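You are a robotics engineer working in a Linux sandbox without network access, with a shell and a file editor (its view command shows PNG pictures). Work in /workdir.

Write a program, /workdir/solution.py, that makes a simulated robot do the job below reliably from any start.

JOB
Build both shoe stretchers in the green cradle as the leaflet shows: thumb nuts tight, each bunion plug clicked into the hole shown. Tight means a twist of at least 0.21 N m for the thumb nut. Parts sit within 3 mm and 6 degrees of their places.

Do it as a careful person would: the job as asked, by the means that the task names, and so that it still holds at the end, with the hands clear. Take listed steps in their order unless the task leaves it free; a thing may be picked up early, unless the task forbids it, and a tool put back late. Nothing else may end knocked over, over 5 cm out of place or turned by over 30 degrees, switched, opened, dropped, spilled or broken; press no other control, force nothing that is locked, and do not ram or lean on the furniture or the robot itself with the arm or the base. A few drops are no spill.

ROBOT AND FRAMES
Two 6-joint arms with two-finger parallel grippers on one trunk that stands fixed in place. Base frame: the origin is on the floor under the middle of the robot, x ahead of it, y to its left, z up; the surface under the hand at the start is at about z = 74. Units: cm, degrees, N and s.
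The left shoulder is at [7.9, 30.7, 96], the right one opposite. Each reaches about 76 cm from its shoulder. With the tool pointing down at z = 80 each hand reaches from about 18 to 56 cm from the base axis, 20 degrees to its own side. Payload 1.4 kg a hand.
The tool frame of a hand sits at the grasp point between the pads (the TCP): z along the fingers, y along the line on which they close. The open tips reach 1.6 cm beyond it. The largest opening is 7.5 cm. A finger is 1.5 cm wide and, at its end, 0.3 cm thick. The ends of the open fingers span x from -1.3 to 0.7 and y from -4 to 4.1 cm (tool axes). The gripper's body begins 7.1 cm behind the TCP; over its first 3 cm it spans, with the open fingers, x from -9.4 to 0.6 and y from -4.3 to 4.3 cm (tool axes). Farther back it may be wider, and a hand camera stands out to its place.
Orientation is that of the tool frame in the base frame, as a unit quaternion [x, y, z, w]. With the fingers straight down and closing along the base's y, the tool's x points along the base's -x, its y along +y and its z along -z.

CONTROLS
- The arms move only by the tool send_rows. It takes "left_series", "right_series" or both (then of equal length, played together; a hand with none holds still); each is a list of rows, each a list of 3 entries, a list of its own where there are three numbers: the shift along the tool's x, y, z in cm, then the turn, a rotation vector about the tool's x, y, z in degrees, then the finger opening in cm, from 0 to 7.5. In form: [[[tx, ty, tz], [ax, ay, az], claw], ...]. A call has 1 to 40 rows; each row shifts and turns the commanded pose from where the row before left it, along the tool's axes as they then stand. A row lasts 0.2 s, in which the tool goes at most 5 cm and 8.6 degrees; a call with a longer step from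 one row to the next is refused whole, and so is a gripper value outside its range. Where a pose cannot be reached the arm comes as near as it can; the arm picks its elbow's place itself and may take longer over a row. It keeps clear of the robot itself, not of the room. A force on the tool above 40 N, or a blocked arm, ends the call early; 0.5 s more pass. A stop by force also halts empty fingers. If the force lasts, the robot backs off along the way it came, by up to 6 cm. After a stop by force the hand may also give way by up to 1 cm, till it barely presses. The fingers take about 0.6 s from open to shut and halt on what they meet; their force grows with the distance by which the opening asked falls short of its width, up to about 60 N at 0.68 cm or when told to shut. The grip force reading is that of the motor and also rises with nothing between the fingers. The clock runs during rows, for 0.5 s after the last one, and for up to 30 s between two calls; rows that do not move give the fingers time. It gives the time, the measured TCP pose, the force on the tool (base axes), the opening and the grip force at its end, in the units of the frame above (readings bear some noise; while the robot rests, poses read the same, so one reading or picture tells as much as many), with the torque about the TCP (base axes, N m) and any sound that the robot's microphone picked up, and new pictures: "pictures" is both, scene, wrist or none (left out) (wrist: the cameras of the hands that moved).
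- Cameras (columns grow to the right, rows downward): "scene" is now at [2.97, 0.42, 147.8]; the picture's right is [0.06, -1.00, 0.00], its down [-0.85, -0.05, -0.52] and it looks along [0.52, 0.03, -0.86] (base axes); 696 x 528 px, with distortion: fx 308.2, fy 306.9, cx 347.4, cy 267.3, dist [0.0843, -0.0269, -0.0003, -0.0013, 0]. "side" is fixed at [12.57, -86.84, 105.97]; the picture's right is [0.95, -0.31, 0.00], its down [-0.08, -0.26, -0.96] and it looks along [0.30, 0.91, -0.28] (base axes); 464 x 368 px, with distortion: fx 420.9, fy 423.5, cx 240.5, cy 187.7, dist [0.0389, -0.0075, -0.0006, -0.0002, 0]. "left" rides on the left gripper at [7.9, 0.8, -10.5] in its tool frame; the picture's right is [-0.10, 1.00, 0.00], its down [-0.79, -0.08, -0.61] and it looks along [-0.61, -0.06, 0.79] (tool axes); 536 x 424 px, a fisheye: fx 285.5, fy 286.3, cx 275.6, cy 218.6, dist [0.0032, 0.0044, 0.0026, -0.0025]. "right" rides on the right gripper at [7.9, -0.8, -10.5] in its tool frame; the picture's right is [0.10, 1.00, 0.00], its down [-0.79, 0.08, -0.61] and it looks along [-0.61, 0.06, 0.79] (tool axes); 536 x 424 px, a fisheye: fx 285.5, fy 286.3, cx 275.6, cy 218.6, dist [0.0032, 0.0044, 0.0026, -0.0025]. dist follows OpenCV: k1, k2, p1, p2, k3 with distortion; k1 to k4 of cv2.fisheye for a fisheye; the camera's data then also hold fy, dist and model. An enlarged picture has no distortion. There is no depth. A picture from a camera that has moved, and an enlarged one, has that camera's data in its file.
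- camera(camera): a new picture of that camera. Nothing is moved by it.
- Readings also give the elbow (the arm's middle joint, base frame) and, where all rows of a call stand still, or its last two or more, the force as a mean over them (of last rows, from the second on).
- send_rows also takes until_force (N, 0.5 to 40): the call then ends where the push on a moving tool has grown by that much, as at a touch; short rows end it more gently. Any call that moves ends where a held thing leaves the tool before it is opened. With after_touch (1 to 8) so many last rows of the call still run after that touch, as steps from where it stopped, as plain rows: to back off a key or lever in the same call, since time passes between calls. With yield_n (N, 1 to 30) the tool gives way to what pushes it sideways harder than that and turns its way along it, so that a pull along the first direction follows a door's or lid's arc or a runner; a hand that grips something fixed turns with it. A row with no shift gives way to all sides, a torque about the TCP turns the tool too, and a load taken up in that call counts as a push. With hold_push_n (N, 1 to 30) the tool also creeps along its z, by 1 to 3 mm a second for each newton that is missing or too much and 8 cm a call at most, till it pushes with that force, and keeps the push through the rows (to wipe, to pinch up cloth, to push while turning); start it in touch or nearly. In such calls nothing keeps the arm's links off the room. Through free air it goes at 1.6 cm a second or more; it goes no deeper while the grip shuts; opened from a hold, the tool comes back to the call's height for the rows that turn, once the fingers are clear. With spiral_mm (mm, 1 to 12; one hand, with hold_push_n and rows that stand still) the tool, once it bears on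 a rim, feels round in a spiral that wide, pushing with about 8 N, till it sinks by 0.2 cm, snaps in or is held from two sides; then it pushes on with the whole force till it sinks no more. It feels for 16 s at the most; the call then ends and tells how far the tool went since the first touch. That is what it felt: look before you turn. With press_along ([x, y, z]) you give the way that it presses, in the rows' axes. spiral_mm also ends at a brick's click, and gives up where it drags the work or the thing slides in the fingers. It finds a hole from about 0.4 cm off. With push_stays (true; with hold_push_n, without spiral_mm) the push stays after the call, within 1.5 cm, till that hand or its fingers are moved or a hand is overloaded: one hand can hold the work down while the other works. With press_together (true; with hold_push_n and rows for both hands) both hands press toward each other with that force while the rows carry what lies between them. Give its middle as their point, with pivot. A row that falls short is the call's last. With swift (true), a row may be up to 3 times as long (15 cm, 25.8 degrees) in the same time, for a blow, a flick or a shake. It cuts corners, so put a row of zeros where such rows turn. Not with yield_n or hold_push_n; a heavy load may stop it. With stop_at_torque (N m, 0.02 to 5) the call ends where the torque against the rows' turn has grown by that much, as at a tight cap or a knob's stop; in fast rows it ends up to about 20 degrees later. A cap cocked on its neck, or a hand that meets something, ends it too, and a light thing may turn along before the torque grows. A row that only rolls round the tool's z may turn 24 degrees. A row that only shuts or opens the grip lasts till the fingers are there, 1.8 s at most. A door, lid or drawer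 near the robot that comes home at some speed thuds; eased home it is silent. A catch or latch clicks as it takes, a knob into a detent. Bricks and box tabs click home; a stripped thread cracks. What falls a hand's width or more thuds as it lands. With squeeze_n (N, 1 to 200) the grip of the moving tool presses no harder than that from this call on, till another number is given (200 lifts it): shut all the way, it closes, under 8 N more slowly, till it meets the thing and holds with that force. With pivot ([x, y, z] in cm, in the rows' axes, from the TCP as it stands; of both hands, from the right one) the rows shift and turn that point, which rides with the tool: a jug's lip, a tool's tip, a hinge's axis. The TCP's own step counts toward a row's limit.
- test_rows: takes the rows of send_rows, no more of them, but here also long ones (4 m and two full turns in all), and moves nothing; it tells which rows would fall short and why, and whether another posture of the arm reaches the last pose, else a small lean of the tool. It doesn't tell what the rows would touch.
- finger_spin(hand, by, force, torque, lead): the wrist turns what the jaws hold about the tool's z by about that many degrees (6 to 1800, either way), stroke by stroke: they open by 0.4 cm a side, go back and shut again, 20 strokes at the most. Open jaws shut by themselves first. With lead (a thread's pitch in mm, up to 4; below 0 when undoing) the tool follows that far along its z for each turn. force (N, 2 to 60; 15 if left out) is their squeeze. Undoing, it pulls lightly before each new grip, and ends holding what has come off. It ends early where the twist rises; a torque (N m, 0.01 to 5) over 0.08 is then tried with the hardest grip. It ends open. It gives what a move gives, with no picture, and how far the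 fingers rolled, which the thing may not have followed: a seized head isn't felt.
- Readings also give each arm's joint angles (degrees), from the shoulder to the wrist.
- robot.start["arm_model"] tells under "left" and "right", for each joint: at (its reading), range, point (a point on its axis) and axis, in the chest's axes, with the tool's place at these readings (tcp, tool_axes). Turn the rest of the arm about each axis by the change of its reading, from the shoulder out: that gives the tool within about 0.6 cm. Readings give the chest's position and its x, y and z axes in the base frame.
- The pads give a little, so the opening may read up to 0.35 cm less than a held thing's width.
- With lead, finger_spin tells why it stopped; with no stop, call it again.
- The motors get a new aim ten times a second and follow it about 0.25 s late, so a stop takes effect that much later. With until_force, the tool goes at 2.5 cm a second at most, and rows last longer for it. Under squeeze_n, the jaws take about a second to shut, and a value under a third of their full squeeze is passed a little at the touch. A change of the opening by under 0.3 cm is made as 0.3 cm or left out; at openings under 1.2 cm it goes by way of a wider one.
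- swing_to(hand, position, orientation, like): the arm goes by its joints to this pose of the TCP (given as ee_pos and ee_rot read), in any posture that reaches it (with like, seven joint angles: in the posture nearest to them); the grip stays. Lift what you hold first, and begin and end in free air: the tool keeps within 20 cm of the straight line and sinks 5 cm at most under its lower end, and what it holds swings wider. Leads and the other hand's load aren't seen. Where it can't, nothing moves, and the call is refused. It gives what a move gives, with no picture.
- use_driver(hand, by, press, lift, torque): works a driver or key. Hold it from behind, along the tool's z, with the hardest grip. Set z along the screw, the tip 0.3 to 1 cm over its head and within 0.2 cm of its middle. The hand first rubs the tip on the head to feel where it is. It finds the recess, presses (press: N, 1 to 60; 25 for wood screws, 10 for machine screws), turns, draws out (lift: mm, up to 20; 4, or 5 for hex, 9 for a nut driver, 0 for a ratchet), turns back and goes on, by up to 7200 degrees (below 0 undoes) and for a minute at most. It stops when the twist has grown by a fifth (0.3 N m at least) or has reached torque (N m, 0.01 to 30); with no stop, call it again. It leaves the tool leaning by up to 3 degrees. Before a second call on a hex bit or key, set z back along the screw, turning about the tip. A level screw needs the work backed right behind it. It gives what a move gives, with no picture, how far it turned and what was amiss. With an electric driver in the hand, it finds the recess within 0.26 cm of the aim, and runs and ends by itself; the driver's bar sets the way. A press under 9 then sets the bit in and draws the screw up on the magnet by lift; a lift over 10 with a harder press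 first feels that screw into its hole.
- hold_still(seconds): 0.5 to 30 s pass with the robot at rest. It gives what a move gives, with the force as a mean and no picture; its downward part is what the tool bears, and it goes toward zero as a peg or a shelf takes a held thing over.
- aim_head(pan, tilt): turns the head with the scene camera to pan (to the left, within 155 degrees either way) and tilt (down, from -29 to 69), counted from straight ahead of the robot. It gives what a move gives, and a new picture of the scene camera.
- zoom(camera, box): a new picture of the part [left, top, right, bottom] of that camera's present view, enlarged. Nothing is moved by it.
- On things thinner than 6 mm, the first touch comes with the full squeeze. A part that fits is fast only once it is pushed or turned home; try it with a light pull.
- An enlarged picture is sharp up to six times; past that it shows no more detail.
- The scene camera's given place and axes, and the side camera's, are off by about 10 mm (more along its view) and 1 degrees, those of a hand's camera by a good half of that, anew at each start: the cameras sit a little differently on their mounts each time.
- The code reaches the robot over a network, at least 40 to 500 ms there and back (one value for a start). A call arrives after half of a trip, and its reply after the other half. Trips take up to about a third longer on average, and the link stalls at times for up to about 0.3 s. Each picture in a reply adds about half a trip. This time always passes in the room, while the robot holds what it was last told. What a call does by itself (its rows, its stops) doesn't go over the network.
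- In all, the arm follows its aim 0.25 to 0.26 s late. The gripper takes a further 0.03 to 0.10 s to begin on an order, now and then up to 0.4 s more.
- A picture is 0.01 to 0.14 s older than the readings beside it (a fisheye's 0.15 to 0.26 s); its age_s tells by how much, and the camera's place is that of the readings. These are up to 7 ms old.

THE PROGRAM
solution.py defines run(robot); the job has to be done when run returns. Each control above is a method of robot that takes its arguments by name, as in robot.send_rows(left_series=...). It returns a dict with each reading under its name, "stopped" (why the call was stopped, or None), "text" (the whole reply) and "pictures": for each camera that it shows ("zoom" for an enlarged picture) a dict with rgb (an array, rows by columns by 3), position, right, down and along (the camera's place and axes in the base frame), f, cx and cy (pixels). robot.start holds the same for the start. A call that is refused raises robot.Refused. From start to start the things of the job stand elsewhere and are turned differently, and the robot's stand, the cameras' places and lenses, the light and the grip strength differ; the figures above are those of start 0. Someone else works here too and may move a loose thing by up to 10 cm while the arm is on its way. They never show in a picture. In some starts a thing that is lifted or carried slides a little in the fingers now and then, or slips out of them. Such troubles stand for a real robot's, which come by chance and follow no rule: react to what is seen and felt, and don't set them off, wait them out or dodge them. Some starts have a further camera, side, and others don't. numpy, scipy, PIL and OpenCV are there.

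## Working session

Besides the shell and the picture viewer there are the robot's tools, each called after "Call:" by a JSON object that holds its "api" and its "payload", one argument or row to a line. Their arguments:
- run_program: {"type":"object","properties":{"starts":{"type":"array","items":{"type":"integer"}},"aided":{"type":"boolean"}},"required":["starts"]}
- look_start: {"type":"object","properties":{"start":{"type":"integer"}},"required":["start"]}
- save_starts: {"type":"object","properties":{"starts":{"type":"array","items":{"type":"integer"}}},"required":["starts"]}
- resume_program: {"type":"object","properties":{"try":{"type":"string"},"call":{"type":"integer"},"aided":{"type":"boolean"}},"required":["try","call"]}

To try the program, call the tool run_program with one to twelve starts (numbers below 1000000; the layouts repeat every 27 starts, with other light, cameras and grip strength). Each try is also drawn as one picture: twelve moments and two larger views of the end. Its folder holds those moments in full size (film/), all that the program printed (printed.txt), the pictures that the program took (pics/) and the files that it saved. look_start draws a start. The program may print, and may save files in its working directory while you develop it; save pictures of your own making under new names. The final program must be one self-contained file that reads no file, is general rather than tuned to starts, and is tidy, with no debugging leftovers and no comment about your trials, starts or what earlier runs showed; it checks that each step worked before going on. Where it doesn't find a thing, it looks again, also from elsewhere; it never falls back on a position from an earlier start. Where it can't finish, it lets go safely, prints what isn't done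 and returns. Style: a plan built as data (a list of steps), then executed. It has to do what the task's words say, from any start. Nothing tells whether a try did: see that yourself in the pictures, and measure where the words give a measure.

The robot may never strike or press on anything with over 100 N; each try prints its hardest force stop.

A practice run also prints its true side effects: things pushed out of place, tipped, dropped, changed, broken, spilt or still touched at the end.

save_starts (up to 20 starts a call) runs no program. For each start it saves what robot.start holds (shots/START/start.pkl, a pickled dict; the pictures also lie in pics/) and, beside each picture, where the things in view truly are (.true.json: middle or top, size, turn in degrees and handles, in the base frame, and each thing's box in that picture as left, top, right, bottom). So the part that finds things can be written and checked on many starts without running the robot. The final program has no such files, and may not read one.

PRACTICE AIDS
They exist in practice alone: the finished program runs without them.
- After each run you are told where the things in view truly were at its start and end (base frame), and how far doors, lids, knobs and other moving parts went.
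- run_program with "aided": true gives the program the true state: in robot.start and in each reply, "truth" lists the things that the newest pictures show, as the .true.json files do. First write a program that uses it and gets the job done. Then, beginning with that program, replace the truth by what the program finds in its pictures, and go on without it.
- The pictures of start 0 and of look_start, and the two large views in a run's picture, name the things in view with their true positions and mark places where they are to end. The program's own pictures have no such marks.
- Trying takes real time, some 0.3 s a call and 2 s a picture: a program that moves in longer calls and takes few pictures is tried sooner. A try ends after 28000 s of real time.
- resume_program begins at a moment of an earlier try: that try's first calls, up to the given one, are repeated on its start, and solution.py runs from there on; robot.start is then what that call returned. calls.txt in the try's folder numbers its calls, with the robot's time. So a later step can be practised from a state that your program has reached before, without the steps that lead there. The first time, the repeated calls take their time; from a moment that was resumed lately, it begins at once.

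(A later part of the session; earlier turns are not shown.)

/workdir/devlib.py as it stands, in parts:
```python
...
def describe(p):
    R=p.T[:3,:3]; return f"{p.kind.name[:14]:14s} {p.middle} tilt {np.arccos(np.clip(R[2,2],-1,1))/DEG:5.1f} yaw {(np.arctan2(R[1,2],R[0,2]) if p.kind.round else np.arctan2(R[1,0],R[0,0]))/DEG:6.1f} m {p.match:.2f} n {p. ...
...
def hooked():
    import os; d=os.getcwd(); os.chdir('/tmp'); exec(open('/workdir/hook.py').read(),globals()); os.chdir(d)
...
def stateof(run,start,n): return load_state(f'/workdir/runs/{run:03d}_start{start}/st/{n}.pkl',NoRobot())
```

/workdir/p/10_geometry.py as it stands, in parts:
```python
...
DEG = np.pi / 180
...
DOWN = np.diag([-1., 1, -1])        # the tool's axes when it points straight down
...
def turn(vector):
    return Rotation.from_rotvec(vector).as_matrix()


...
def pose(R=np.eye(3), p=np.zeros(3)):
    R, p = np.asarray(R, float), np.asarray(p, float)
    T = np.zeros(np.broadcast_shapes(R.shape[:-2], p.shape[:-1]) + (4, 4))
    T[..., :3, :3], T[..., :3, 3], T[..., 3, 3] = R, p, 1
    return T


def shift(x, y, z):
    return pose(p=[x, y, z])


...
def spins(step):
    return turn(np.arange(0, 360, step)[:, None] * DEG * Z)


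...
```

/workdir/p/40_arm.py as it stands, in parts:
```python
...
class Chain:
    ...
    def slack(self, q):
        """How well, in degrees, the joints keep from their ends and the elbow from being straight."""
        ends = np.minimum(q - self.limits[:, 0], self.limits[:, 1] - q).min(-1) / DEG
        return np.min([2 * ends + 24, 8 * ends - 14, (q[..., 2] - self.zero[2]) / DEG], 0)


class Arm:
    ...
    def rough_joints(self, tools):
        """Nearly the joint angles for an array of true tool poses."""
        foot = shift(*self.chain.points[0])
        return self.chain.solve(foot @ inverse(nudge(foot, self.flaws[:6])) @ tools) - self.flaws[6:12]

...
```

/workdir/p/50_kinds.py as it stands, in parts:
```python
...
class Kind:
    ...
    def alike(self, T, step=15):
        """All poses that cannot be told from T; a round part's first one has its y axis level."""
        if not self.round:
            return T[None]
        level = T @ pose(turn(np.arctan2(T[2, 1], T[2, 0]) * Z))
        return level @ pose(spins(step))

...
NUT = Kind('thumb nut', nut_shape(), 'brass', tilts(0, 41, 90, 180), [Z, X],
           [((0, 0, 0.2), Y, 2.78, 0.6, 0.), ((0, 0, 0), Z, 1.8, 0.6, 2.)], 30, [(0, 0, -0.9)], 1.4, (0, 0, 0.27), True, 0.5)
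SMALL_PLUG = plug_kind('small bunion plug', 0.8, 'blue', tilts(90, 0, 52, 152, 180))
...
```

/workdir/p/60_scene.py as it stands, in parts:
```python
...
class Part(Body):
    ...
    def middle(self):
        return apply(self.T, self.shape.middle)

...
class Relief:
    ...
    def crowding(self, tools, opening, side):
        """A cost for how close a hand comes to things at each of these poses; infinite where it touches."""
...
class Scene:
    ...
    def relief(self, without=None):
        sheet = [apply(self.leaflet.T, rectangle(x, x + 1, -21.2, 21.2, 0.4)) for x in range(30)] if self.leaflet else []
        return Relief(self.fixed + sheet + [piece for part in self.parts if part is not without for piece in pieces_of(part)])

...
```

```bash
cd /workdir && for r in 039_start16 039_start0 039_start14 039_start13; do echo "#### $r"; ./sx $r | cut -c1-330 | uniq | head -70; done
```

```text
#### 039_start16
v [34 NOTE lengthen right 0.49] v [44 NOTE lengthen left 0.44] 
[45] beech spindle: fl(t0 p0.5 20/20) v go(m0.53 0.13,0.) 
[81] cedar spindle: fl(t0 p3.3 40/40) vv go(m0.57 0.21,0.01) 
[126] left beech: fl(t0 p7.1 35/35)  [129 NOTE forgot small bunion p [-2.38 28.48  0.79] tilt  52.5 yaw  -36.3 m] 
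    [129] !! Trouble a part has been moved | pick < bring < do < attempt
    
[136] left beech: fl(t0 p7.1 35/35) v go(m0.81 0.1,0.07) 
[180] right beech: fl(t0 p5.8 30/30) v go(m0.82 0.11,0.09) 
[208] left cedar: Sr(t1 p14.6 40/40)  down(m0.78) fl(t0 p6.2 35/35) v go(m0.74 0.02,0.03) 
[255] right cedar: Sr(t0 p13.5 40/40)  down(m0.78) fl(t0 p7.5 35/35) v go(m0.78 0.1,0.03) 
[302] beech heel block: fl(t1 p2.9 10/10) v go(m0.65 0.02,0.) 
[332] cedar heel block: Sr(t0 p5.1 20/20)  down(m0.83) fl(t0 p0.1 10/10) v go(m0.76 0.08,0.01) 
[390] beech thumb nut: fl(t0 p0.0 0/0) v go(m0.84 0.07,0.45)  .50:-.03 .47:.00 .39:-.04 .33:.00 .26:.00 .20:.03 .12:.04 .10:.02 .01:.02 -.05:.31 -.08:.30 -.07:.32@50
[541] cedar thumb nut: fl(t90 p3.6 50/40) v go(m0.84 0.07,0.48)  .61:-.04 .51:-.01 .44:-.04 .35:.04 .28:.03 .24:-.01 .18:-.02 .15:.03 .08:.04 .02:.03 -.05:.17 -.06:.35 -.06:.33
[693] small left beech: Sl(t91 p14.4 19/20)  down(m0.73) fl(t91 p8.5 31/60) v 10 <snap> 16 go(m0.81 0.03,-0.05) 
[767] small left cedar: Sl(t91 p17.7 19/20)  down(m0.73) fl(t91 p12.5 31/60) v 10 <snap> 16 go(m0.82 0.08,-0.06) 
[845] small right beech: 
    [863] !! Trouble the small bunion plug is not where it was | confirm < examine < bring < do < attempt
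    
[870] small right beech: Sr(t91 p12.6 16/15)  down(m0.81) fl(t91 p8.4 56/35) v 10 <snap> 16 go(m0.86 0.02,-0.37) 
[938] small right cedar: 
    [938] !! Trouble neither hand can get at the small bunion plug | plan < bring < do < attempt
    
[945] small right cedar: 
    [945] !! Trouble neither hand can get at the small bunion plug | plan < bring < do < attempt
    
[947] small right cedar: 
    [947] !! Trouble neither hand can get at the small bunion plug | plan < bring < do < attempt
    
[949] small right cedar: 
    [949] !! Trouble neither hand can get at the small bunion plug | plan < bring < do < attempt
    
[951] small right cedar: 
    [951] !! Trouble neither hand can get at the small bunion plug | plan < bring < do < attempt
    
[953] small right cedar: 
    [953] !! Trouble neither hand can get at the small bunion plug | plan < bring < do < attempt
    
[955] small right cedar: 
    [955] !! Trouble neither hand can get at the small bunion plug | plan < bring < do < attempt
    
[957] small right cedar: 
    [957] !! Trouble neither hand can get at the small bunion plug | plan < bring < do < attempt
    
[957] END: 
#### 039_start0
v [34 NOTE lengthen right 0.16] v [44 NOTE lengthen left 0.44] 
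[45] beech spindle: fl(t0 p0.3 15/15) v go(m0.54 0.09,-0.02) 
[79] cedar spindle: fr(t0 p1.0 25/25) v go(m0.52 0.16,0.04) 
[113] left beech: fl(t1 p4.6 20/20) v go(m0.83 0.05,0.07) 
[144] right beech: fl(t0 p5.0 25/25) v go(m0.83 0.09,0.09) 
[177] left cedar: fr(t0 p8.6 35/35) v go(m0.77 0.08,0.09) 
[218] right cedar: fr(t0 p6.1 30/30) v go(m0.77 0.11,0.07) 
[258] beech heel block: fl(t0 p0.2 5/5) v go(m0.81 0.08,0.) 
[294] cedar heel block: fr(t1 p3.0 10/10) v go(m0.77 0.1,0.04) 
[329] beech thumb nut: 
    [339] !! Trouble the thumb nut is not where it was | confirm < examine < bring < do < attempt
    
[346] beech thumb nut: fl(t5 p9.6 38/40) vv go(m0.77 0.1,0.65)  .37:-.04 .38:-.02 .30:-.02 .25:.01 .17:.05 .13:.02 .07:.05 .02:.03 -.03:.05 -.08:.05 -.13:.24 -.11:.38 -.12:.32
[520] cedar thumb nut: 
    [528] !! Trouble the thumb nut is not where it was | confirm < examine < bring < do < attempt
    
[535] cedar thumb nut: 
    [547] !! Trouble the thumb nut is not where it was | confirm < examine < bring < do < attempt
    
[554] cedar thumb nut: 
    [562] !! Trouble the thumb nut is not where it was | confirm < examine < bring < do < attempt
    
[569] cedar thumb nut: 
    [585] !! Trouble the thumb nut is not where it was | confirm < examine < bring < do < attempt
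    
[592] cedar thumb nut: 
    [608] !! Trouble the thumb nut is not where it was | confirm < examine < bring < do < attempt
    
[615] cedar thumb nut: 
    [623] !! Trouble the thumb nut is not where it was | confirm < examine < bring < do < attempt
    
[630] cedar thumb nut: 
    [642] !! Trouble the thumb nut is not where it was | confirm < examine < bring < do < attempt
    
[649] cedar thumb nut: 
    [667] !! Trouble the thumb nut is not where it was | confirm < examine < bring < do < attempt
    
[669] END: 
#### 039_start14
 [2 REFUSED send_rows 7.51 is not a number from 0 to 7.5] 
    [2] !! Refused 7.51 is not a number from 0 to 7.5 | _answer < call < call < send < follow < park < survey < attempt
    v [42 NOTE lengthen right 0.45] v [52 NOTE lengthen left 0.17] 
[53] beech spindle: fl(t0 p0.0 0/0) v go(m0.58 0.07,-0.02) 
[93] cedar spindle: fl(t0 p0.5 20/20) v go(m0.55 0.13,-0.04) 
[133] left beech: fl(t0 p4.3 25/25) v go(m0.83 0.09,0.03) 
[170] right beech: fl(t0 p2.7 25/25) v go(m0.83 0.08,0.01) 
[209] left cedar: Sr(t1 p7.4 25/25)  [214 NOTE forgot right cedar to [  7.66 -34.49   1.79] tilt   0.0 yaw    0.] 
    [214] !! Trouble a part has been moved | pick < bring < do < attempt
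    
[221] left cedar: fl(t0 p9.4 35/35) v go(m0.76 0.08,0.04) 
[255] right cedar: Sr(t0 p8.0 15/15)  down(m0.83) fl(t0 p3.6 25/25) vv go(m0.79 0.01,0.01) 
[317] beech heel block: fl(t2 p0.0 3/5) vv go(m0.80 0.06,0.04) 
[363] cedar heel block: fl(t0 p1.2 25/25) vvv go(m0.76 0.07,0.02) 
[432] beech thumb nut: fl(t0 p0.0 0/0) v go(m0.85 0.08,0.49)  .57:-.01 .50:.01 .38:-.06 .35:-.01 .27:-.02 .20:-.01 .13:-.00 .07:.04 -.01:.02 -.08:.39 -.10:.33
[565] cedar thumb nut: fl(t1 p0.5 1/0) v go(m0.82 0.05,0.5)  .65:-.09 .56:.02 .44:.04 .37:-.01 .30:.00 .25:-.05 .17:-.01 .09:.06 .02:.05 -.06:.14 -.11:.36 -.11:.46
[715] small left beech: fl(t91 p8.2 51/40)  [726 NOTE forgot small bunion p [ 9.43 42.48  2.1 ] tilt  90.3 yaw -117.9 m] 
    [726] !! Trouble a part has been moved | pick < bring < do < attempt
    
[733] small left beech: fl(t91 p7.4 51/40)  [744 NOTE forgot small bunion p [ 9.56 42.43  2.11] tilt  51.9 yaw -153.6 m] 
    [744] !! Trouble a part has been moved | pick < bring < do < attempt
    
[751] small left beech: fl(t91 p7.3 51/40)  [762 NOTE forgot small bunion p [ 9.58 42.54  2.11] tilt  90.0 yaw -111.3 m] 
    [762] !! Trouble a part has been moved | pick < bring < do < attempt
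    
[769] small left beech: fl(t91 p7.3 51/40)  [780 NOTE forgot small bunion p [ 9.57 42.54  2.11] tilt  90.0 yaw -112.1 m] 
    [780] !! Trouble a part has been moved | pick < bring < do < attempt
    
[787] small left beech: fl(t91 p8.0 51/40)  [798 NOTE forgot small bunion p [ 9.57 42.54  2.11] tilt  90.0 yaw -112.2 m] 
    [798] !! Trouble a part has been moved | pick < bring < do < attempt
    
[805] small left beech: fl(t91 p8.0 51/40)  [816 NOTE forgot small bunion p [ 9.61 42.53  2.11] tilt  90.0 yaw -112.0 m] 
    [816] !! Trouble a part has been moved | pick < bring < do < attempt
    
[823] small left beech: fl(t91 p7.2 51/40)  [834 NOTE forgot small bunion p [ 9.58 42.54  2.11] tilt  90.0 yaw -111.0 m] 
    [834] !! Trouble a part has been moved | pick < bring < do < attempt
    
[841] small left beech: fl(t91 p8.0 51/40)  [852 NOTE forgot small bunion p [ 9.56 42.55  2.11] tilt  90.0 yaw -112.7 m] 
    [852] !! Trouble a part has been moved | pick < bring < do < attempt
    
[854] END: 
#### 039_start13
v [35 NOTE lengthen right 0.51] v [45 NOTE lengthen left 0.5] 
[46] beech spindle: fl(t0 p0.1 10/10) v go(m0.59 0.12,-0.02) 
[86] cedar spindle: fl(t0 p1.4 25/25) v go(m0.56 0.16,-0.02) 
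[122] left beech: fl(t0 p5.4 25/25)  [125 NOTE forgot right beech to [ 7.64 26.64  1.79] tilt   0.1 yaw    0.4 m] 
    [125] !! Trouble a part has been moved | pick < bring < do < attempt
    
[132] left beech: fl(t0 p5.4 25/25) v go(m0.83 0.12,0.09) 
[167] right beech: fl(t1 p4.5 20/20) v go(m0.84 0.1,0.07) 
[198] left cedar: Sr(t0 p11.0 40/40)  down(m0.81) fl(t0 p4.9 25/25) v go(m0.77 0.11,0.06) 
[245] right cedar: Sr(t0 p10.4 30/30)  down(m0.83) fl(t0 p5.1 25/25) v go(m0.78 0.09,0.03) 
[297] beech heel block: fl(t0 p2.8 0/0) v go(m0.80 0.11,0.01) 
[322] cedar heel block: Sr(t0 p4.5 20/20)  down(m0.83) fl(t0 p0.0 5/5) v go(m0.75 0.09,-0.) 
[373] beech thumb nut: fl(t0 p2.5 30/30) v go(m0.85 0.01,0.61)  .56:-.02 .50:-.02 .42:-.06 .36:-.01 .29:-.01 .23:.00 .17:-.02 .08:.03 .04:.05 -.04:.03 -.08:.18 -.09:.30 -.07:.38@50 -.09:.30@50 -.08:.32@60
[539] cedar thumb nut: Sl(t44 p11.9 51/5)  down(m0.72) fl(t90 p2.6 35/55) v go(m0.81 0.08,0.58)  .66:-.02 .58:.00 .49:-.06 .42:.02 .30:-.01 .26:-.03 .21:.02 .13:.01 .06:.05 -.02:.05 -.05:.43 -.06:.39
[713] small left beech: Sl(t91 p12.4 6/5)  down(m0.83) fl(t91 p8.1 51/40) v 10 16 22 go(m0.85 0.05,-0.01) v 10 16 <snap> 22
[794] small left cedar: Sl(t90 p17.1 10/10)  down(m0.76) fl(t91 p12.2 31/60) v 10 <snap> 16 go(m0.84 0.05,-0.04) 
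[860] small right beech: fl(t91 p6.2 51/40) v 10 16 22 go(m0.86 0.05,-0.08) v 10 16 <snap> 22
[929] small right cedar: Sr(t90 p21.7 45/45)  down(m0.73) fl(t91 p5.7 41/50) v 10 <snap> 16 go(m0.85 0.09,-0.2) 
[1000] large left beech: fl(t0 p2.6 30/30) v 10 <snap> 16 go(m0.69 0.1,-0.13) 
[1049] large right cedar: fl(t0 p4.9 35/35) v 10 16 22 go(m0.82 0.17,-0.01) v 10 16 <snap> 22
[1116] large left cedar: fr(t2 p11.4 53/55) v 10 16 [1156 stopped send_rows stopped in row 11 (right hand): the arm was blocked ]  22! go(m0.84 0.38,-0.01) 
    [1160] !! Trouble the large bunion plug has not come to its place | accept < bring < do < attempt
    
[1167] large left cedar: v 10 <snap> 16
[1197] inspect: 
[1205] END: 
```

```bash
cd /workdir && cat devlib.py; cat rp.py; cat r3.py; sed -n '/^\[520\]/,/^\[570\]/p' runs/039_start0/dev.txt | cut -c1-200 | head -60; ls runs/039_start0/v | grep x
```

```text
import pickle,time,json,glob,sys,os
for f in sorted(glob.glob('/workdir/p/[0-9]*.py')): exec(compile(open(f).read(),f,'exec'))
np.set_printoptions(precision=2,suppress=True,linewidth=200)
def overlay(view,bodies,sc=1,label=''):
    im=cv2.resize(np.clip(view.rgb,0,255).astype(np.uint8)[...,::-1],None,fx=sc,fy=sc,interpolation=cv2.INTER_CUBIC)
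    for b in [*bodies,*view.hand[:2]]:
        l=view.outline(b); ok=view.clear(l.points,bodies) if b in bodies else np.ones(len(l.points),bool)
        for p,m in zip(np.round((l.pixels[ok]+.5)*sc-.5).astype(int),l.materials[ok]): im[p[1],p[0]]=(0,0,255) if m!='crease' else (255,255,0)
    cv2.putText(im,label,(3,14),0,.45,(0,255,255),1); return im
def tile(ims,cols,out='viz/m.png'):
    h=max(i.shape[0] for i in ims); w=max(i.shape[1] for i in ims); M=np.zeros(((len(ims)+cols-1)//cols*h,cols*w,3),np.uint8)
    for k,i in enumerate(ims): M[k//cols*h:k//cols*h+i.shape[0],k%cols*w:k%cols*w+i.shape[1]]=i
    cv2.imwrite(out,M)
def truth(s):
    T={}
    for f in glob.glob(f'/workdir/shots/{s}/pics/*.true.json'):
        for t in json.load(open(f))['things']: T[t['name'],tuple(t['centre'])]=t
    T=list(T.values()); c=[t for t in T if t['name']=='left cedar toe half'][0]['centre']
    return T,np.array([c[0]-7.6,c[1]+26.6,74.9])
KINDS={k.name:k for k in [SPINDLE,*TOES.values(),*HEELS.values(),NUT,SMALL_PLUG,LARGE_PLUG]}; KINDS['stretcher spindle']=SPINDLE
def describe(p):
    R=p.T[:3,:3]; return f"{p.kind.name[:14]:14s} {p.middle} tilt {np.arccos(np.clip(R[2,2],-1,1))/DEG:5.1f} yaw {(np.arctan2(R[1,2],R[0,2]) if p.kind.round else np.arctan2(R[1,0],R[0,0]))/DEG:6.1f} m {p.match:.2f} n {p.shown}"
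def fat(r):
    if not isinstance(r,dict): return r
    r=dict(r); r['pictures']={n:{**p,'rgb':cv2.imdecode(p['rgb'],1)} for n,p in r['pictures'].items()}; return r
class EndOfLog(BaseException): pass
class Replay:
    class Refused(Exception): pass
    def __init__(s,run,start='*',upto=10**9):
        st,s.log=pickle.load(open(glob.glob(f'/workdir/runs/{run:03d}_start{start}/log.pkl')[0],'rb')); s.start=fat(st); s.i=0; s.upto=upto
    def __getattr__(s,name):
        def call(**k):
            if s.i>=min(len(s.log),s.upto): raise EndOfLog()
            n,kk,r=s.log[s.i]
            if n!=name: raise EndOfLog(f'{s.i}: {n} logged, {name} asked')
            s.i+=1
            if isinstance(r,tuple): raise s.Refused(r[1])
            return fat(r)
        return call
WANTED = {SPINDLE: 2, **{k: 1 for k in TOES.values()}, **{k: 1 for k in HEELS.values()}, NUT: 2, SMALL_PLUG: 4, LARGE_PLUG: 3}
def cooked(d):
    v=View.__new__(View); v.__dict__.update(d); v.hand=[]; return v
def hooked():
    import os; d=os.getcwd(); os.chdir('/tmp'); exec(open('/workdir/hook.py').read(),globals()); os.chdir(d)
class NoRobot: start=None
LOGS={}
def logof(run,start):
    if (run,start) not in LOGS: LOGS[run,start]=pickle.load(open(f'/workdir/runs/{run:03d}_start{start}/log.pkl','rb'))
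    return LOGS[run,start][1]
def stateof(run,start,n): return load_state(f'/workdir/runs/{run:03d}_start{start}/st/{n}.pkl',NoRobot())
"""replays a run with its own solution.py; usage: from rp import replay; g=load(run); ...patch...; go(g,run)"""
import pickle,glob,os,cv2,numpy as np
class EndOfLog(BaseException): pass
def fat(r):
    if not isinstance(r,dict): return r
    r=dict(r); r['pictures']={n:{**p,'rgb':cv2.imdecode(p['rgb'],1)} for n,p in r['pictures'].items()}; return r
class Replay:
    class Refused(Exception): pass
    def __init__(s,run,upto=10**9):
        st,s.log=pickle.load(open(f'/workdir/runs/{run}/log.pkl','rb')); s.start=fat(st); s.i=0; s.upto=upto
    def __getattr__(s,name):
        def call(**k):
            if s.i>=min(len(s.log),s.upto): raise EndOfLog()
            n,kk,r=s.log[s.i]
            if n!=name: raise EndOfLog(f'{s.i}: {n} logged, {name} asked')
            s.i+=1
            if isinstance(r,tuple): raise s.Refused(r[1])
            return fat(r)
        return call
def load(run):
    os.makedirs(f'/tmp/rp{os.getpid()}',exist_ok=True); os.chdir(f'/tmp/rp{os.getpid()}')
    g={'__name__':'sol'}; exec(compile(open(f'/workdir/runs/{run}/solution.py').read(),'sol','exec'),g)
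    g['keep']=lambda *a:None; g['overlay']=lambda *a,**k:np.zeros((4,4,3),np.uint8); g['save_state']=lambda b:None; g['dump']=lambda r:None; g['slim']=lambda r:None
    return g
def go(g,run,upto=10**9):
    try: g['run'](Replay(run,upto))
    except EndOfLog as e: print('end of log',e)
import sys; from rp import *
run=sys.argv[1]; g=load(run); globals().update({k:v for k,v in g.items() if k not in('run','__name__','load','resume')})
D={}
@wrap(Scene,'orient')
def _(f,self,part,views):
    rec=dict(n=R.i+first,kind=part.kind.name,T=part.T.copy(),cov=part.cov,views=[{k:v for k,v in x.__dict__.items() if k not in('hand','tones')} for x in views],hands=[[(next(n for n,s in SHARED.items() if s is b.shape),b.T,b.grow) for b in x.hand] for x in views],
       others=[(p.kind.name,p.T.copy(),p.seated) for p in self.parts if p is not part],who=traceback.extract_stack()[-3].name)
    f(self,part,views); rec['out']=part.T.copy(); rec['match']=part.match
    if rec['who']=='examine': D[rec['n']]=rec; print(rec['n'],describe(part),flush=True)
@wrap(Workshop,'look')
def _(f,self,arm,view=None):
    h=arm.held; g0=h and h.grasp; v=f(self,arm,view)
    if h and h.grasp is not g0: print(R.i+first,'SLID',h.kind.name,tw(between(g0,h.grasp)),round(h.match,2),flush=True)
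    return v
R=Replay(run); steps=leaflet_steps()
lines=[l for l in open(f'/workdir/runs/{run}/dev.txt') if '=====' in l and 'clock' in l]
first=int(lines[0][1:].split(']')[0]) if 'resume,' in open(f'/workdir/runs/{run}/solution.py').read()[-200:] else 0
for l in lines:
    n=int(l[1:].split(']')[0]); st=[s for s in steps if l.split('===== ')[1].startswith(s.name)]
    if not st or not st[0].kind.round: continue
    R.i=n-first; b=load_state(f'/workdir/runs/{run}/st/{n}.pkl',R); b.steps=steps
    try: b.do(st[0])
    except (EndOfLog,Exception) as e: print('   ',n,'until',R.i+first,e)
pickle.dump(list(D.values()),open(f'/workdir/ex_{run}.pkl','wb'))
[520] ===== cedar thumb nut clock 889.6
[523]   look l corr [ 0.04  0.03  0.01  0.03 -0.06  0.03] b 0.82/475 
[527]   look l corr [ 0.03  0.03 -0.03 -0.07  0.01 -0.07] b 0.84/485 
[528] NOTE TROUBLE Trouble the thumb nut is not where it was | confirm < examine < bring < do < attempt
[535] ===== cedar thumb nut clock 910.0
[538]   look l corr [-0.06  0.02 -0.01  0.11 -0.03  0.04] b 0.72/628 
[542]   look l corr [-0.08 -0.05  0.03  0.01  0.18 -0.1 ] b 0.75/734 
[546]   look l corr [ 0.05 -0.07 -0.   -0.01 -0.1   0.14] b 0.73/508 
[547] NOTE TROUBLE Trouble the thumb nut is not where it was | confirm < examine < bring < do < attempt
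[554] ===== cedar thumb nut clock 950.9
[557]   look l corr [-0.    0.05  0.03  0.12 -0.1   0.06] b 0.73/621 
[561]   look l corr [-0.09 -0.02 -0.01 -0.1   0.32 -0.05] b 0.74/732 
[562] NOTE TROUBLE Trouble the thumb nut is not where it was | confirm < examine < bring < do < attempt
[569] ===== cedar thumb nut clock 976.8
[572]   look l corr [-0.02  0.03 -0.02  0.1  -0.02  0.08] b 0.72/617 
[576]   look l corr [-0.05 -0.05  0.06 -0.01  0.05 -0.22] b 0.75/739 
[580]   look l corr [ 0.05 -0.07 -0.01  0.02 -0.05  0.08] b 0.72/510 
[584]   look l corr [-0.07  0.01 -0.04  0.01  0.01 -0.09] b 0.76/780 
[585] NOTE TROUBLE Trouble the thumb nut is not where it was | confirm < examine < bring < do < attempt
[592] ===== cedar thumb nut clock 1026.8
[595]   look l corr [-0.    0.04 -0.03  0.15 -0.06 -0.06] b 0.73/618 
[599]   look l corr [-0.06 -0.02  0.03  0.    0.17 -0.09] b 0.75/723 
[603]   look l corr [ 0.04 -0.08  0.01 -0.03 -0.06  0.08] b 0.73/502 
[607]   look l corr [-0.05  0.   -0.02 -0.09  0.04  0.02] b 0.75/779 
[608] NOTE TROUBLE Trouble the thumb nut is not where it was | confirm < examine < bring < do < attempt
[615] ===== cedar thumb nut clock 1077.4
[618]   look l corr [-0.03  0.01 -0.03  0.12 -0.06 -0.06] b 0.73/621 
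[622]   look l corr [-0.04  0.02  0.01  0.06  0.16 -0.04] b 0.76/727 
[623] NOTE TROUBLE Trouble the thumb nut is not where it was | confirm < examine < bring < do < attempt
[630] ===== cedar thumb nut clock 1103.1
[633]   look l corr [-0.02  0.04 -0.02  0.13  0.01 -0.01] b 0.73/622 
[637]   look l corr [-0.03 -0.    0.02  0.04  0.15 -0.12] b 0.75/726 
[641]   look l corr [ 0.03 -0.05 -0.01 -0.01  0.01  0.11] b 0.73/503 
[642] NOTE TROUBLE Trouble the thumb nut is not where it was | confirm < examine < bring < do < attempt
[649] ===== cedar thumb nut clock 1143.0
[652]   look l corr [-0.03  0.01 -0.01  0.09 -0.01 -0.05] b 0.72/631 
[656]   look l corr [-0.04  0.01  0.04  0.06  0.13 -0.12] b 0.74/716 
[660]   look l corr [0.01 0.01 0.   0.03 0.02 0.09] b 0.69/442 
[666]   look r corr [-0.07  0.05  0.11  0.08  0.08  0.22] b 0.70/435 
[667] NOTE TROUBLE Trouble the thumb nut is not where it was | confirm < examine < bring < do < attempt
[669] ===== END
0358x.jpg
```

View /workdir/runs/039_start0/film.png

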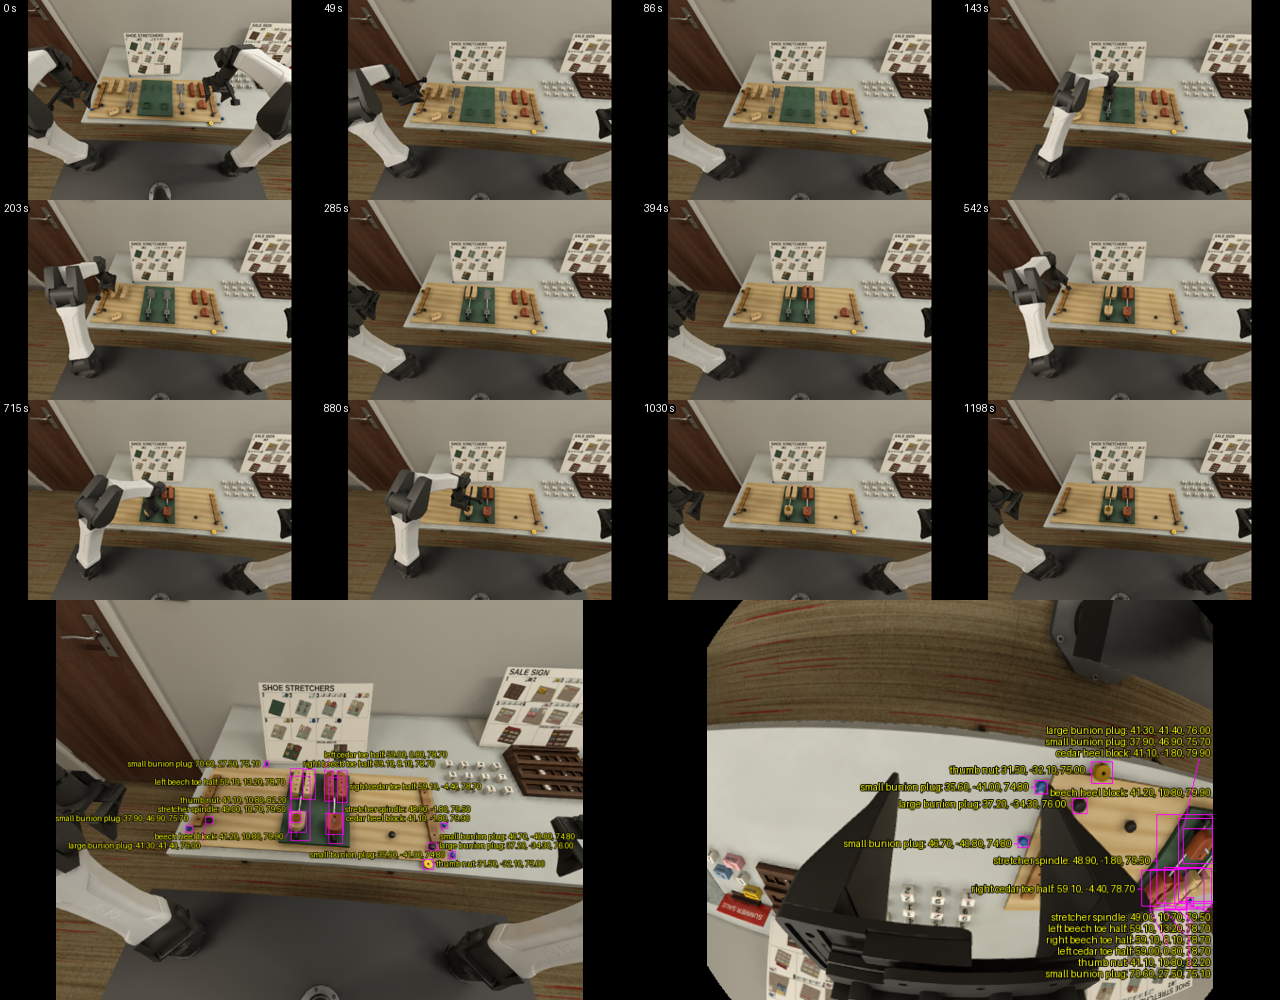

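```bash
cd /workdir && for r in 039_start0 039_start14 039_start16 039_start13; do echo "### $r"; grep -A18 "survey" runs/$r/dev.txt | grep -E "survey|thumb|bunion" | cut -c1-110; done; cat > u1.py <<'E'
from devlib import *; hooked()
for n in (520,535,554):
    b=stateof(39,0,n)
    print(n); [print('  ',describe(p)) for p in b.scene.parts if p.kind is NUT]
E
python3 u1.py; python3 - <<'E'
import cv2,numpy as np
ims=[cv2.imread(f'/workdir/runs/039_start0/v/{n:04d}.jpg') for n in (523,527,538,542)]
cv2.imwrite('/workdir/viz/m.png',np.vstack([np.hstack(ims[:2]),np.hstack(ims[2:])]))
E
```

```text
### 039_start0
[45] survey 126 s; origin [50.36  5.7  74.87]
[45]    small bunion p [-12.45  42.66   0.81] tilt  52.1 yaw -114.3 m 0.00 n 0
[45]    small bunion p [19.95 22.86 -0.05] tilt  52.0 yaw -152.5 m 0.00 n 0
[45]    thumb nut      [ 7.   43.33  1.39] tilt  89.9 yaw -102.3 m 0.00 n 0
[45]    thumb nut      [ 6.11 42.25  2.5 ] tilt  41.0 yaw  122.4 m 0.00 n 0
[45]    large bunion p [-9.21 36.97  0.97] tilt  39.0 yaw  -35.1 m 0.00 n 0
[45]    small bunion p [-14.82 -45.44  -0.07] tilt  90.0 yaw  160.5 m 0.00 n 0
[45]    small bunion p [ -3.77 -45.24  -0.07] tilt  90.0 yaw -128.5 m 0.00 n 0
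[45]    large bunion p [-13.21 -38.85   0.97] tilt  38.9 yaw  127.9 m 0.00 n 0
[45]    large bunion p [ -9.84 -26.33   0.97] tilt  38.9 yaw  153.5 m 0.00 n 0
### 039_start14
[2] NOTE TROUBLE Refused 7.51 is not a number from 0 to 7.5 | _answer < call < call < send < follow < park < s
[53] survey 123 s; origin [45.25 19.75 74.87]
[53]    small bunion p [-4.58 30.13  0.8 ] tilt  90.0 yaw  -79.1 m 0.00 n 0
[53]    small bunion p [ 9.55 42.57  2.11] tilt  90.0 yaw -114.2 m 0.00 n 0
[53]    small bunion p [10.51 43.61  0.65] tilt  38.4 yaw  172.0 m 0.00 n 0
[53]    small bunion p [10.73 43.71  0.33] tilt  92.1 yaw   84.4 m 0.00 n 0
[53]    thumb nut      [-17.85  42.23   1.39] tilt 132.1 yaw  -63.8 m 0.00 n 0
[53]    large bunion p [-19.22  17.65   0.1 ] tilt  38.9 yaw -124.0 m 0.00 n 0
[53]    thumb nut      [-15.35 -31.97   0.91] tilt   0.1 yaw   -5.2 m 0.61 n 21
[53]    large bunion p [-16.91 -42.73   0.97] tilt  38.9 yaw   31.0 m 0.00 n 0
[53]    large bunion p [ -6.54 -38.04   0.97] tilt  38.9 yaw   89.9 m 0.00 n 0
### 039_start16
[45] survey 136 s; origin [55.   18.25 74.87]
[45]    small bunion p [-2.38 28.27  0.81] tilt  52.0 yaw  -29.6 m 0.00 n 0
[45]    small bunion p [-9.57 35.96  0.8 ] tilt  90.1 yaw  -35.5 m 0.00 n 0
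[45]    thumb nut      [-16.8   26.24   0.9 ] tilt   0.1 yaw  173.2 m 0.00 n 0
[45]    large bunion p [-5.36 24.68  0.98] tilt  38.9 yaw -146.5 m 0.00 n 0
[45]    small bunion p [ 18.93 -30.38  -0.05] tilt  52.0 yaw -176.2 m 0.00 n 0
[45]    small bunion p [-12.49 -37.47   0.8 ] tilt  89.9 yaw -108.7 m 0.00 n 0
[45]    thumb nut      [-19.15 -36.74   0.53] tilt  89.7 yaw -179.3 m 0.00 n 0
[45]    large bunion p [ 12.84 -43.97   0.3 ] tilt   0.1 yaw  119.7 m 0.26 n 7
[45]    large bunion p [ -3.9  -36.03   0.97] tilt  39.0 yaw  150.6 m 0.00 n 0
### 039_start13
[46] survey 129 s; origin [51.   18.   74.87]
[46]    small bunion p [-7.74 37.09  0.8 ] tilt  90.0 yaw -112.9 m 0.00 n 0
[46]    small bunion p [-1.7  24.24  0.8 ] tilt  90.0 yaw -116.5 m 0.00 n 0
[46]    thumb nut      [18.91 24.84  0.34] tilt  52.2 yaw   -0.1 m 0.00 n 0
[46]    large bunion p [-2.64 30.48  0.97] tilt  38.7 yaw  -48.6 m 0.00 n 0
[46]    large bunion p [-19.39 -12.23   0.1 ] tilt  38.9 yaw   91.8 m 0.00 n 0
[46]    small bunion p [ 15.58 -45.03  -0.06] tilt  52.1 yaw  151.1 m 0.00 n 0
[46]    small bunion p [-16.65 -43.43   0.8 ] tilt  90.1 yaw   69.5 m 0.00 n 0
[46]    thumb nut      [-14.51 -36.64   0.9 ] tilt   0.0 yaw   77.4 m 0.00 n 0
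[46]    large bunion p [ 13.52 -40.39   0.96] tilt  38.9 yaw   77.7 m 0.00 n 0
520
   thumb nut      [ 7.09 43.37  1.36] tilt  90.4 yaw -100.4 m 0.00 n 0
   thumb nut      [-9.37  6.32  7.18] tilt   0.0 yaw   82.3 m 0.65 n 89
535
   thumb nut      [-9.37  6.32  7.18] tilt   0.0 yaw   82.3 m 0.00 n 0
   thumb nut      [-10.68   5.9    9.75] tilt   0.0 yaw -145.2 m 0.77 n 56
554
   thumb nut      [-9.36  6.24  7.26] tilt   0.0 yaw   82.3 m 0.71 n 56
   thumb nut      [-10.67   5.9    9.75] tilt   0.0 yaw  118.3 m 0.77 n 56
```

View /workdir/viz/m.png

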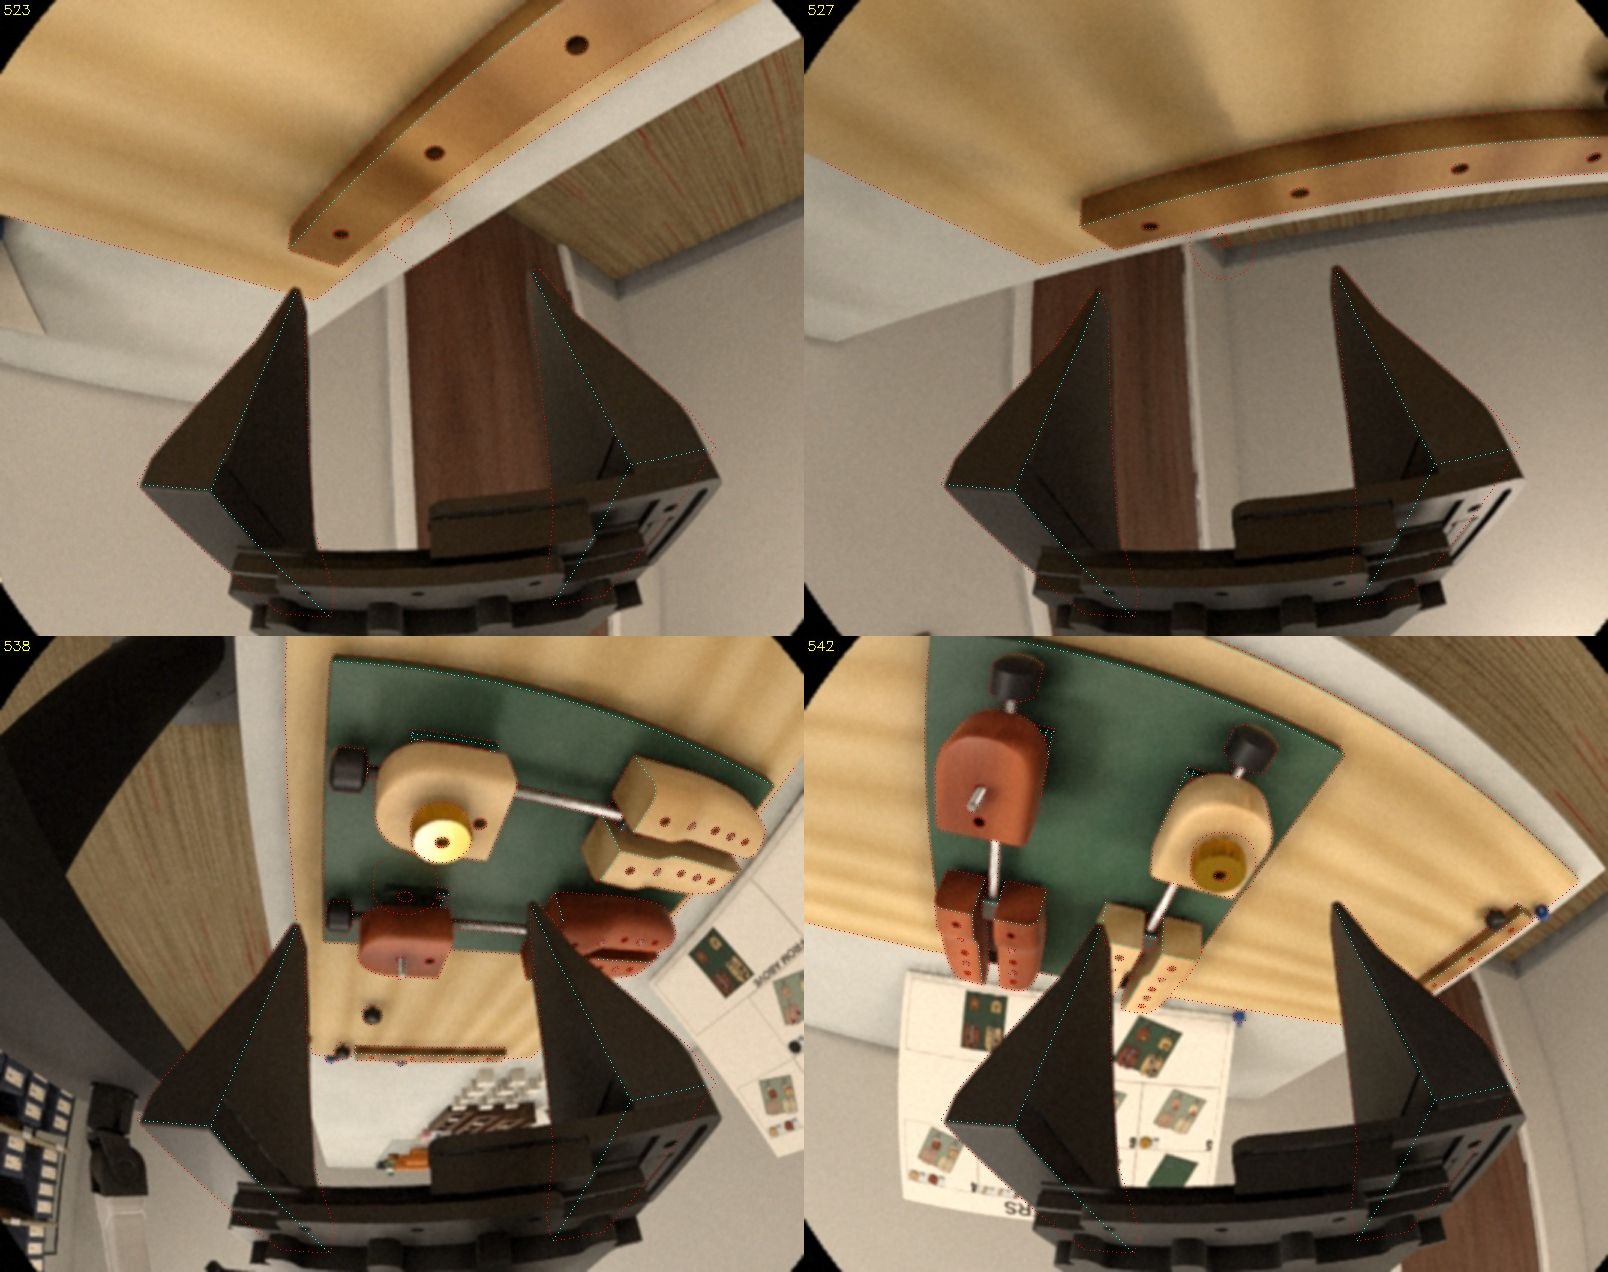

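```bash
cd /workdir && cat > u2.py <<'E'
from devlib import *; hooked()
b=stateof(39,16,945)
part=[p for p in b.scene.parts if p.kind is SMALL_PLUG and not p.seated][0]; print(describe(part), part.T)
arm=b.arms[1]; relief=b.scene.relief(part); kind=part.kind
print('shoulder',arm.chain.points[1], 'flaws',arm.flaws[:6],arm.flaws[6:12]/DEG, arm.chain.links, arm.chain.wrist, arm.chain.crossing)
poses=kind.alike(part.T); tools=poses[:,None]@kind.tools
s0=arm.chain.slack(arm.rough_joints(tools)); s1=arm.chain.slack(arm.rough_joints(shift(0,0,5.5)@tools))
lean=np.arccos(np.clip(-tools[...,2,2],-1,1))/DEG; askew=np.abs(np.arcsin(np.clip(tools[...,2,1],-1,1)))/DEG
ok=(np.minimum(s0,s1)>5)&(lean<80)&(askew<45)
op=np.broadcast_to([g.opening for g in kind.grips],ok.shape)
c=np.full(ok.shape,np.inf); c[ok]=relief.crowding(tools[ok],op[ok],-1)
print(ok.sum(), np.isfinite(c).sum())
rows=sorted([(lean[i,j],askew[i,j],s0[i,j],s1[i,j],c[i,j],kind.grips[j].cost,*kind.grips[j].middle[2:],kind.grips[j].width,tools[i,j,2,0]) for i,j in zip(*np.nonzero(ok))])
rows=np.array(rows); print('lean askew s0 s1 crowd cost midz width xz'); print(rows[:25]); print(rows[np.isfinite(rows[:,4])][:40])
for R in (spins(15)[:,None]@turn(np.arange(-70,71,5)[:,None]*DEG*-Y)@DOWN).transpose(1,0,2,3):
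    T=pose(R,part.middle-R@(0.15,0,1.15)); s=arm.chain.slack(arm.rough_joints(T)); k=np.argmax(s); print(round(np.arccos(-R[0,2,2])/DEG), round(R[0,2,0],2), round(s[k]), np.degrees(arm.rough_joints(T[k])).round())
print(np.degrees(arm.chain.limits).T)
E
python3 u2.py; ls runs/039_start16/v | tail -5
```

```text
small bunion p [ 18.83 -30.38  -0.1 ] tilt  52.6 yaw -175.5 m 0.00 n 0 [[  0.6   -0.08  -0.79  19.06]
 [  0.05   1.    -0.06 -30.36]
 [  0.79  -0.     0.61  -0.28]
 [  0.     0.     0.     1.  ]]
shoulder [-47.19 -49.1   21.15] flaws [-0.6  -1.08 -0.6   0.   -0.03 -0.  ] [-0.44  0.8  -0.11 -0.28 -0.95 -2.13] (np.float64(26.39564170575741), np.float64(25.224500020298983)) 7.393958336037275 [ -4.39   0.   -16.64]
841 0
lean askew s0 s1 crowd cost midz width xz
[[43.59 43.5   7.07  6.02   inf  0.    0.5   1.6   0.04]
 [43.59 43.5  13.27 12.35   inf  0.2   0.8   1.6   0.04]
 [43.59 43.5  15.39 14.33   inf  0.4   0.5   1.6   0.04]
 [43.59 43.5  18.09 17.03   inf  0.9   0.5   1.6   0.04]
 [43.59 43.5  19.03 17.9    inf  0.6   0.8   1.6   0.04]
 [43.59 43.5  20.54 19.51   inf  2.5   0.5   1.6   0.04]
 [43.59 43.5  21.27 20.12   inf  1.1   0.8   1.6   0.04]
 [43.59 43.5  23.39 22.26   inf  2.7   0.8   1.6   0.04]
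 [44.11 43.5  13.13 14.5    inf  9.4  -0.55  0.52  0.1 ]
 [44.11 43.5  16.17 17.16   inf  9.9  -0.55  0.52  0.1 ]
 [44.11 43.5  18.76 19.52   inf 11.5  -0.55  0.52  0.1 ]
 [44.11 43.5  20.51 20.98   inf  0.    0.5   1.6   0.1 ]
 [44.11 43.5  23.39 23.59   inf  0.2   0.8   1.6   0.1 ]
 [44.11 43.5  24.81 24.86   inf  0.4   0.5   1.6   0.1 ]
 [44.11 43.5  26.53 26.49   inf  0.9   0.5   1.6   0.1 ]
 [44.11 43.5  27.23 27.09   inf  0.6   0.8   1.6   0.1 ]
 [44.11 43.5  28.18 28.07   inf  2.5   0.5   1.6   0.1 ]
 [44.11 43.5  28.81 28.59   inf  1.1   0.8   1.6   0.1 ]
 [44.11 43.5  30.33 30.06   inf  2.7   0.8   1.6   0.1 ]
 [45.08 43.5  15.77 18.46   inf  9.   -0.55  0.52  0.17]
 [45.08 43.5  21.21 22.95   inf  9.4  -0.55  0.52  0.17]
 [45.08 43.5  23.15 24.66   inf  9.9  -0.55  0.52  0.17]
 [45.08 43.5  24.89 26.26   inf 11.5  -0.55  0.52  0.17]
 [45.08 43.5  26.36 27.44   inf  0.    0.5   1.6   0.17]
 [45.08 43.5  28.67 29.5    inf  0.2   0.8   1.6   0.17]]
[]
70 0.94 0 [ 31. 100.  14.  68. 160. -86.]
65 0.91 0 [ 31.  99.  14.  69. 155. -87.]
60 0.87 0 [ 31.  98.  14.  69. 150. -88.]
55 0.82 0 [ 30.  96.  14.  70. 145. -89.]
50 0.77 0 [ 30.  95.  14.  71. 140. -89.]
45 0.71 0 [ 29.  94.  14.  86. 134. -70.]
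40 0.64 0 [ 28.  93.  14.  84. 129. -72.]
35 0.57 0 [ 27.  92.  14.  83. 125. -74.]
30 0.5 0 [ 26.  91.  14.  82. 120. -76.]
25 0.42 0 [ 25.  90.  14.  82. 115. -77.]
20 0.34 0 [ 24.  89.  14.  86. 109. -63.]
15 0.26 0 [ 23.  88.  14.  84. 104. -65.]
10 0.17 0 [ 21.  88.  14.  85.  99. -52.]
5 0.09 0 [15. 88. 14. 84. 89. 16.]
0 0.0 0 [15. 87. 14. 80. 91. 17.]
5 -0.09 0 [15. 87. 14. 76. 92. 17.]
10 -0.17 0 [16. 87. 14. 71. 93. 17.]
15 -0.26 0 [16. 86. 14. 66. 95. 17.]
20 -0.34 0 [16. 87. 14. 61. 96. 17.]
25 -0.42 0 [17. 87. 14. 56. 97. 17.]
30 -0.5 0 [17. 87. 14. 51. 99. 17.]
35 -0.57 0 [ 18.  88.  14.  45. 100.  16.]
40 -0.64 0 [ 18.  89.  14.  40. 102.  16.]
45 -0.71 0 [ 18.  90.  14.  33. 103.  15.]
50 -0.77 0 [ 19.  92.  14.  27. 105.  14.]
55 -0.82 16 [16. 86. 30. 11. 91.  3.]
60 -0.87 31 [16. 80. 45. -4. 91.  3.]
65 -0.91 40 [ 16.  78.  54. -16.  91.   3.]
70 -0.94 45 [ 16.  78.  59. -26.  91.   3.]
[[-148.  -88.    2.  -88.    2. -118.]
 [ 173.  118.  175.   88.  178.  118.]]
0924.jpg
0926.jpg
0929.jpg
0932.jpg
0938.jpg
```

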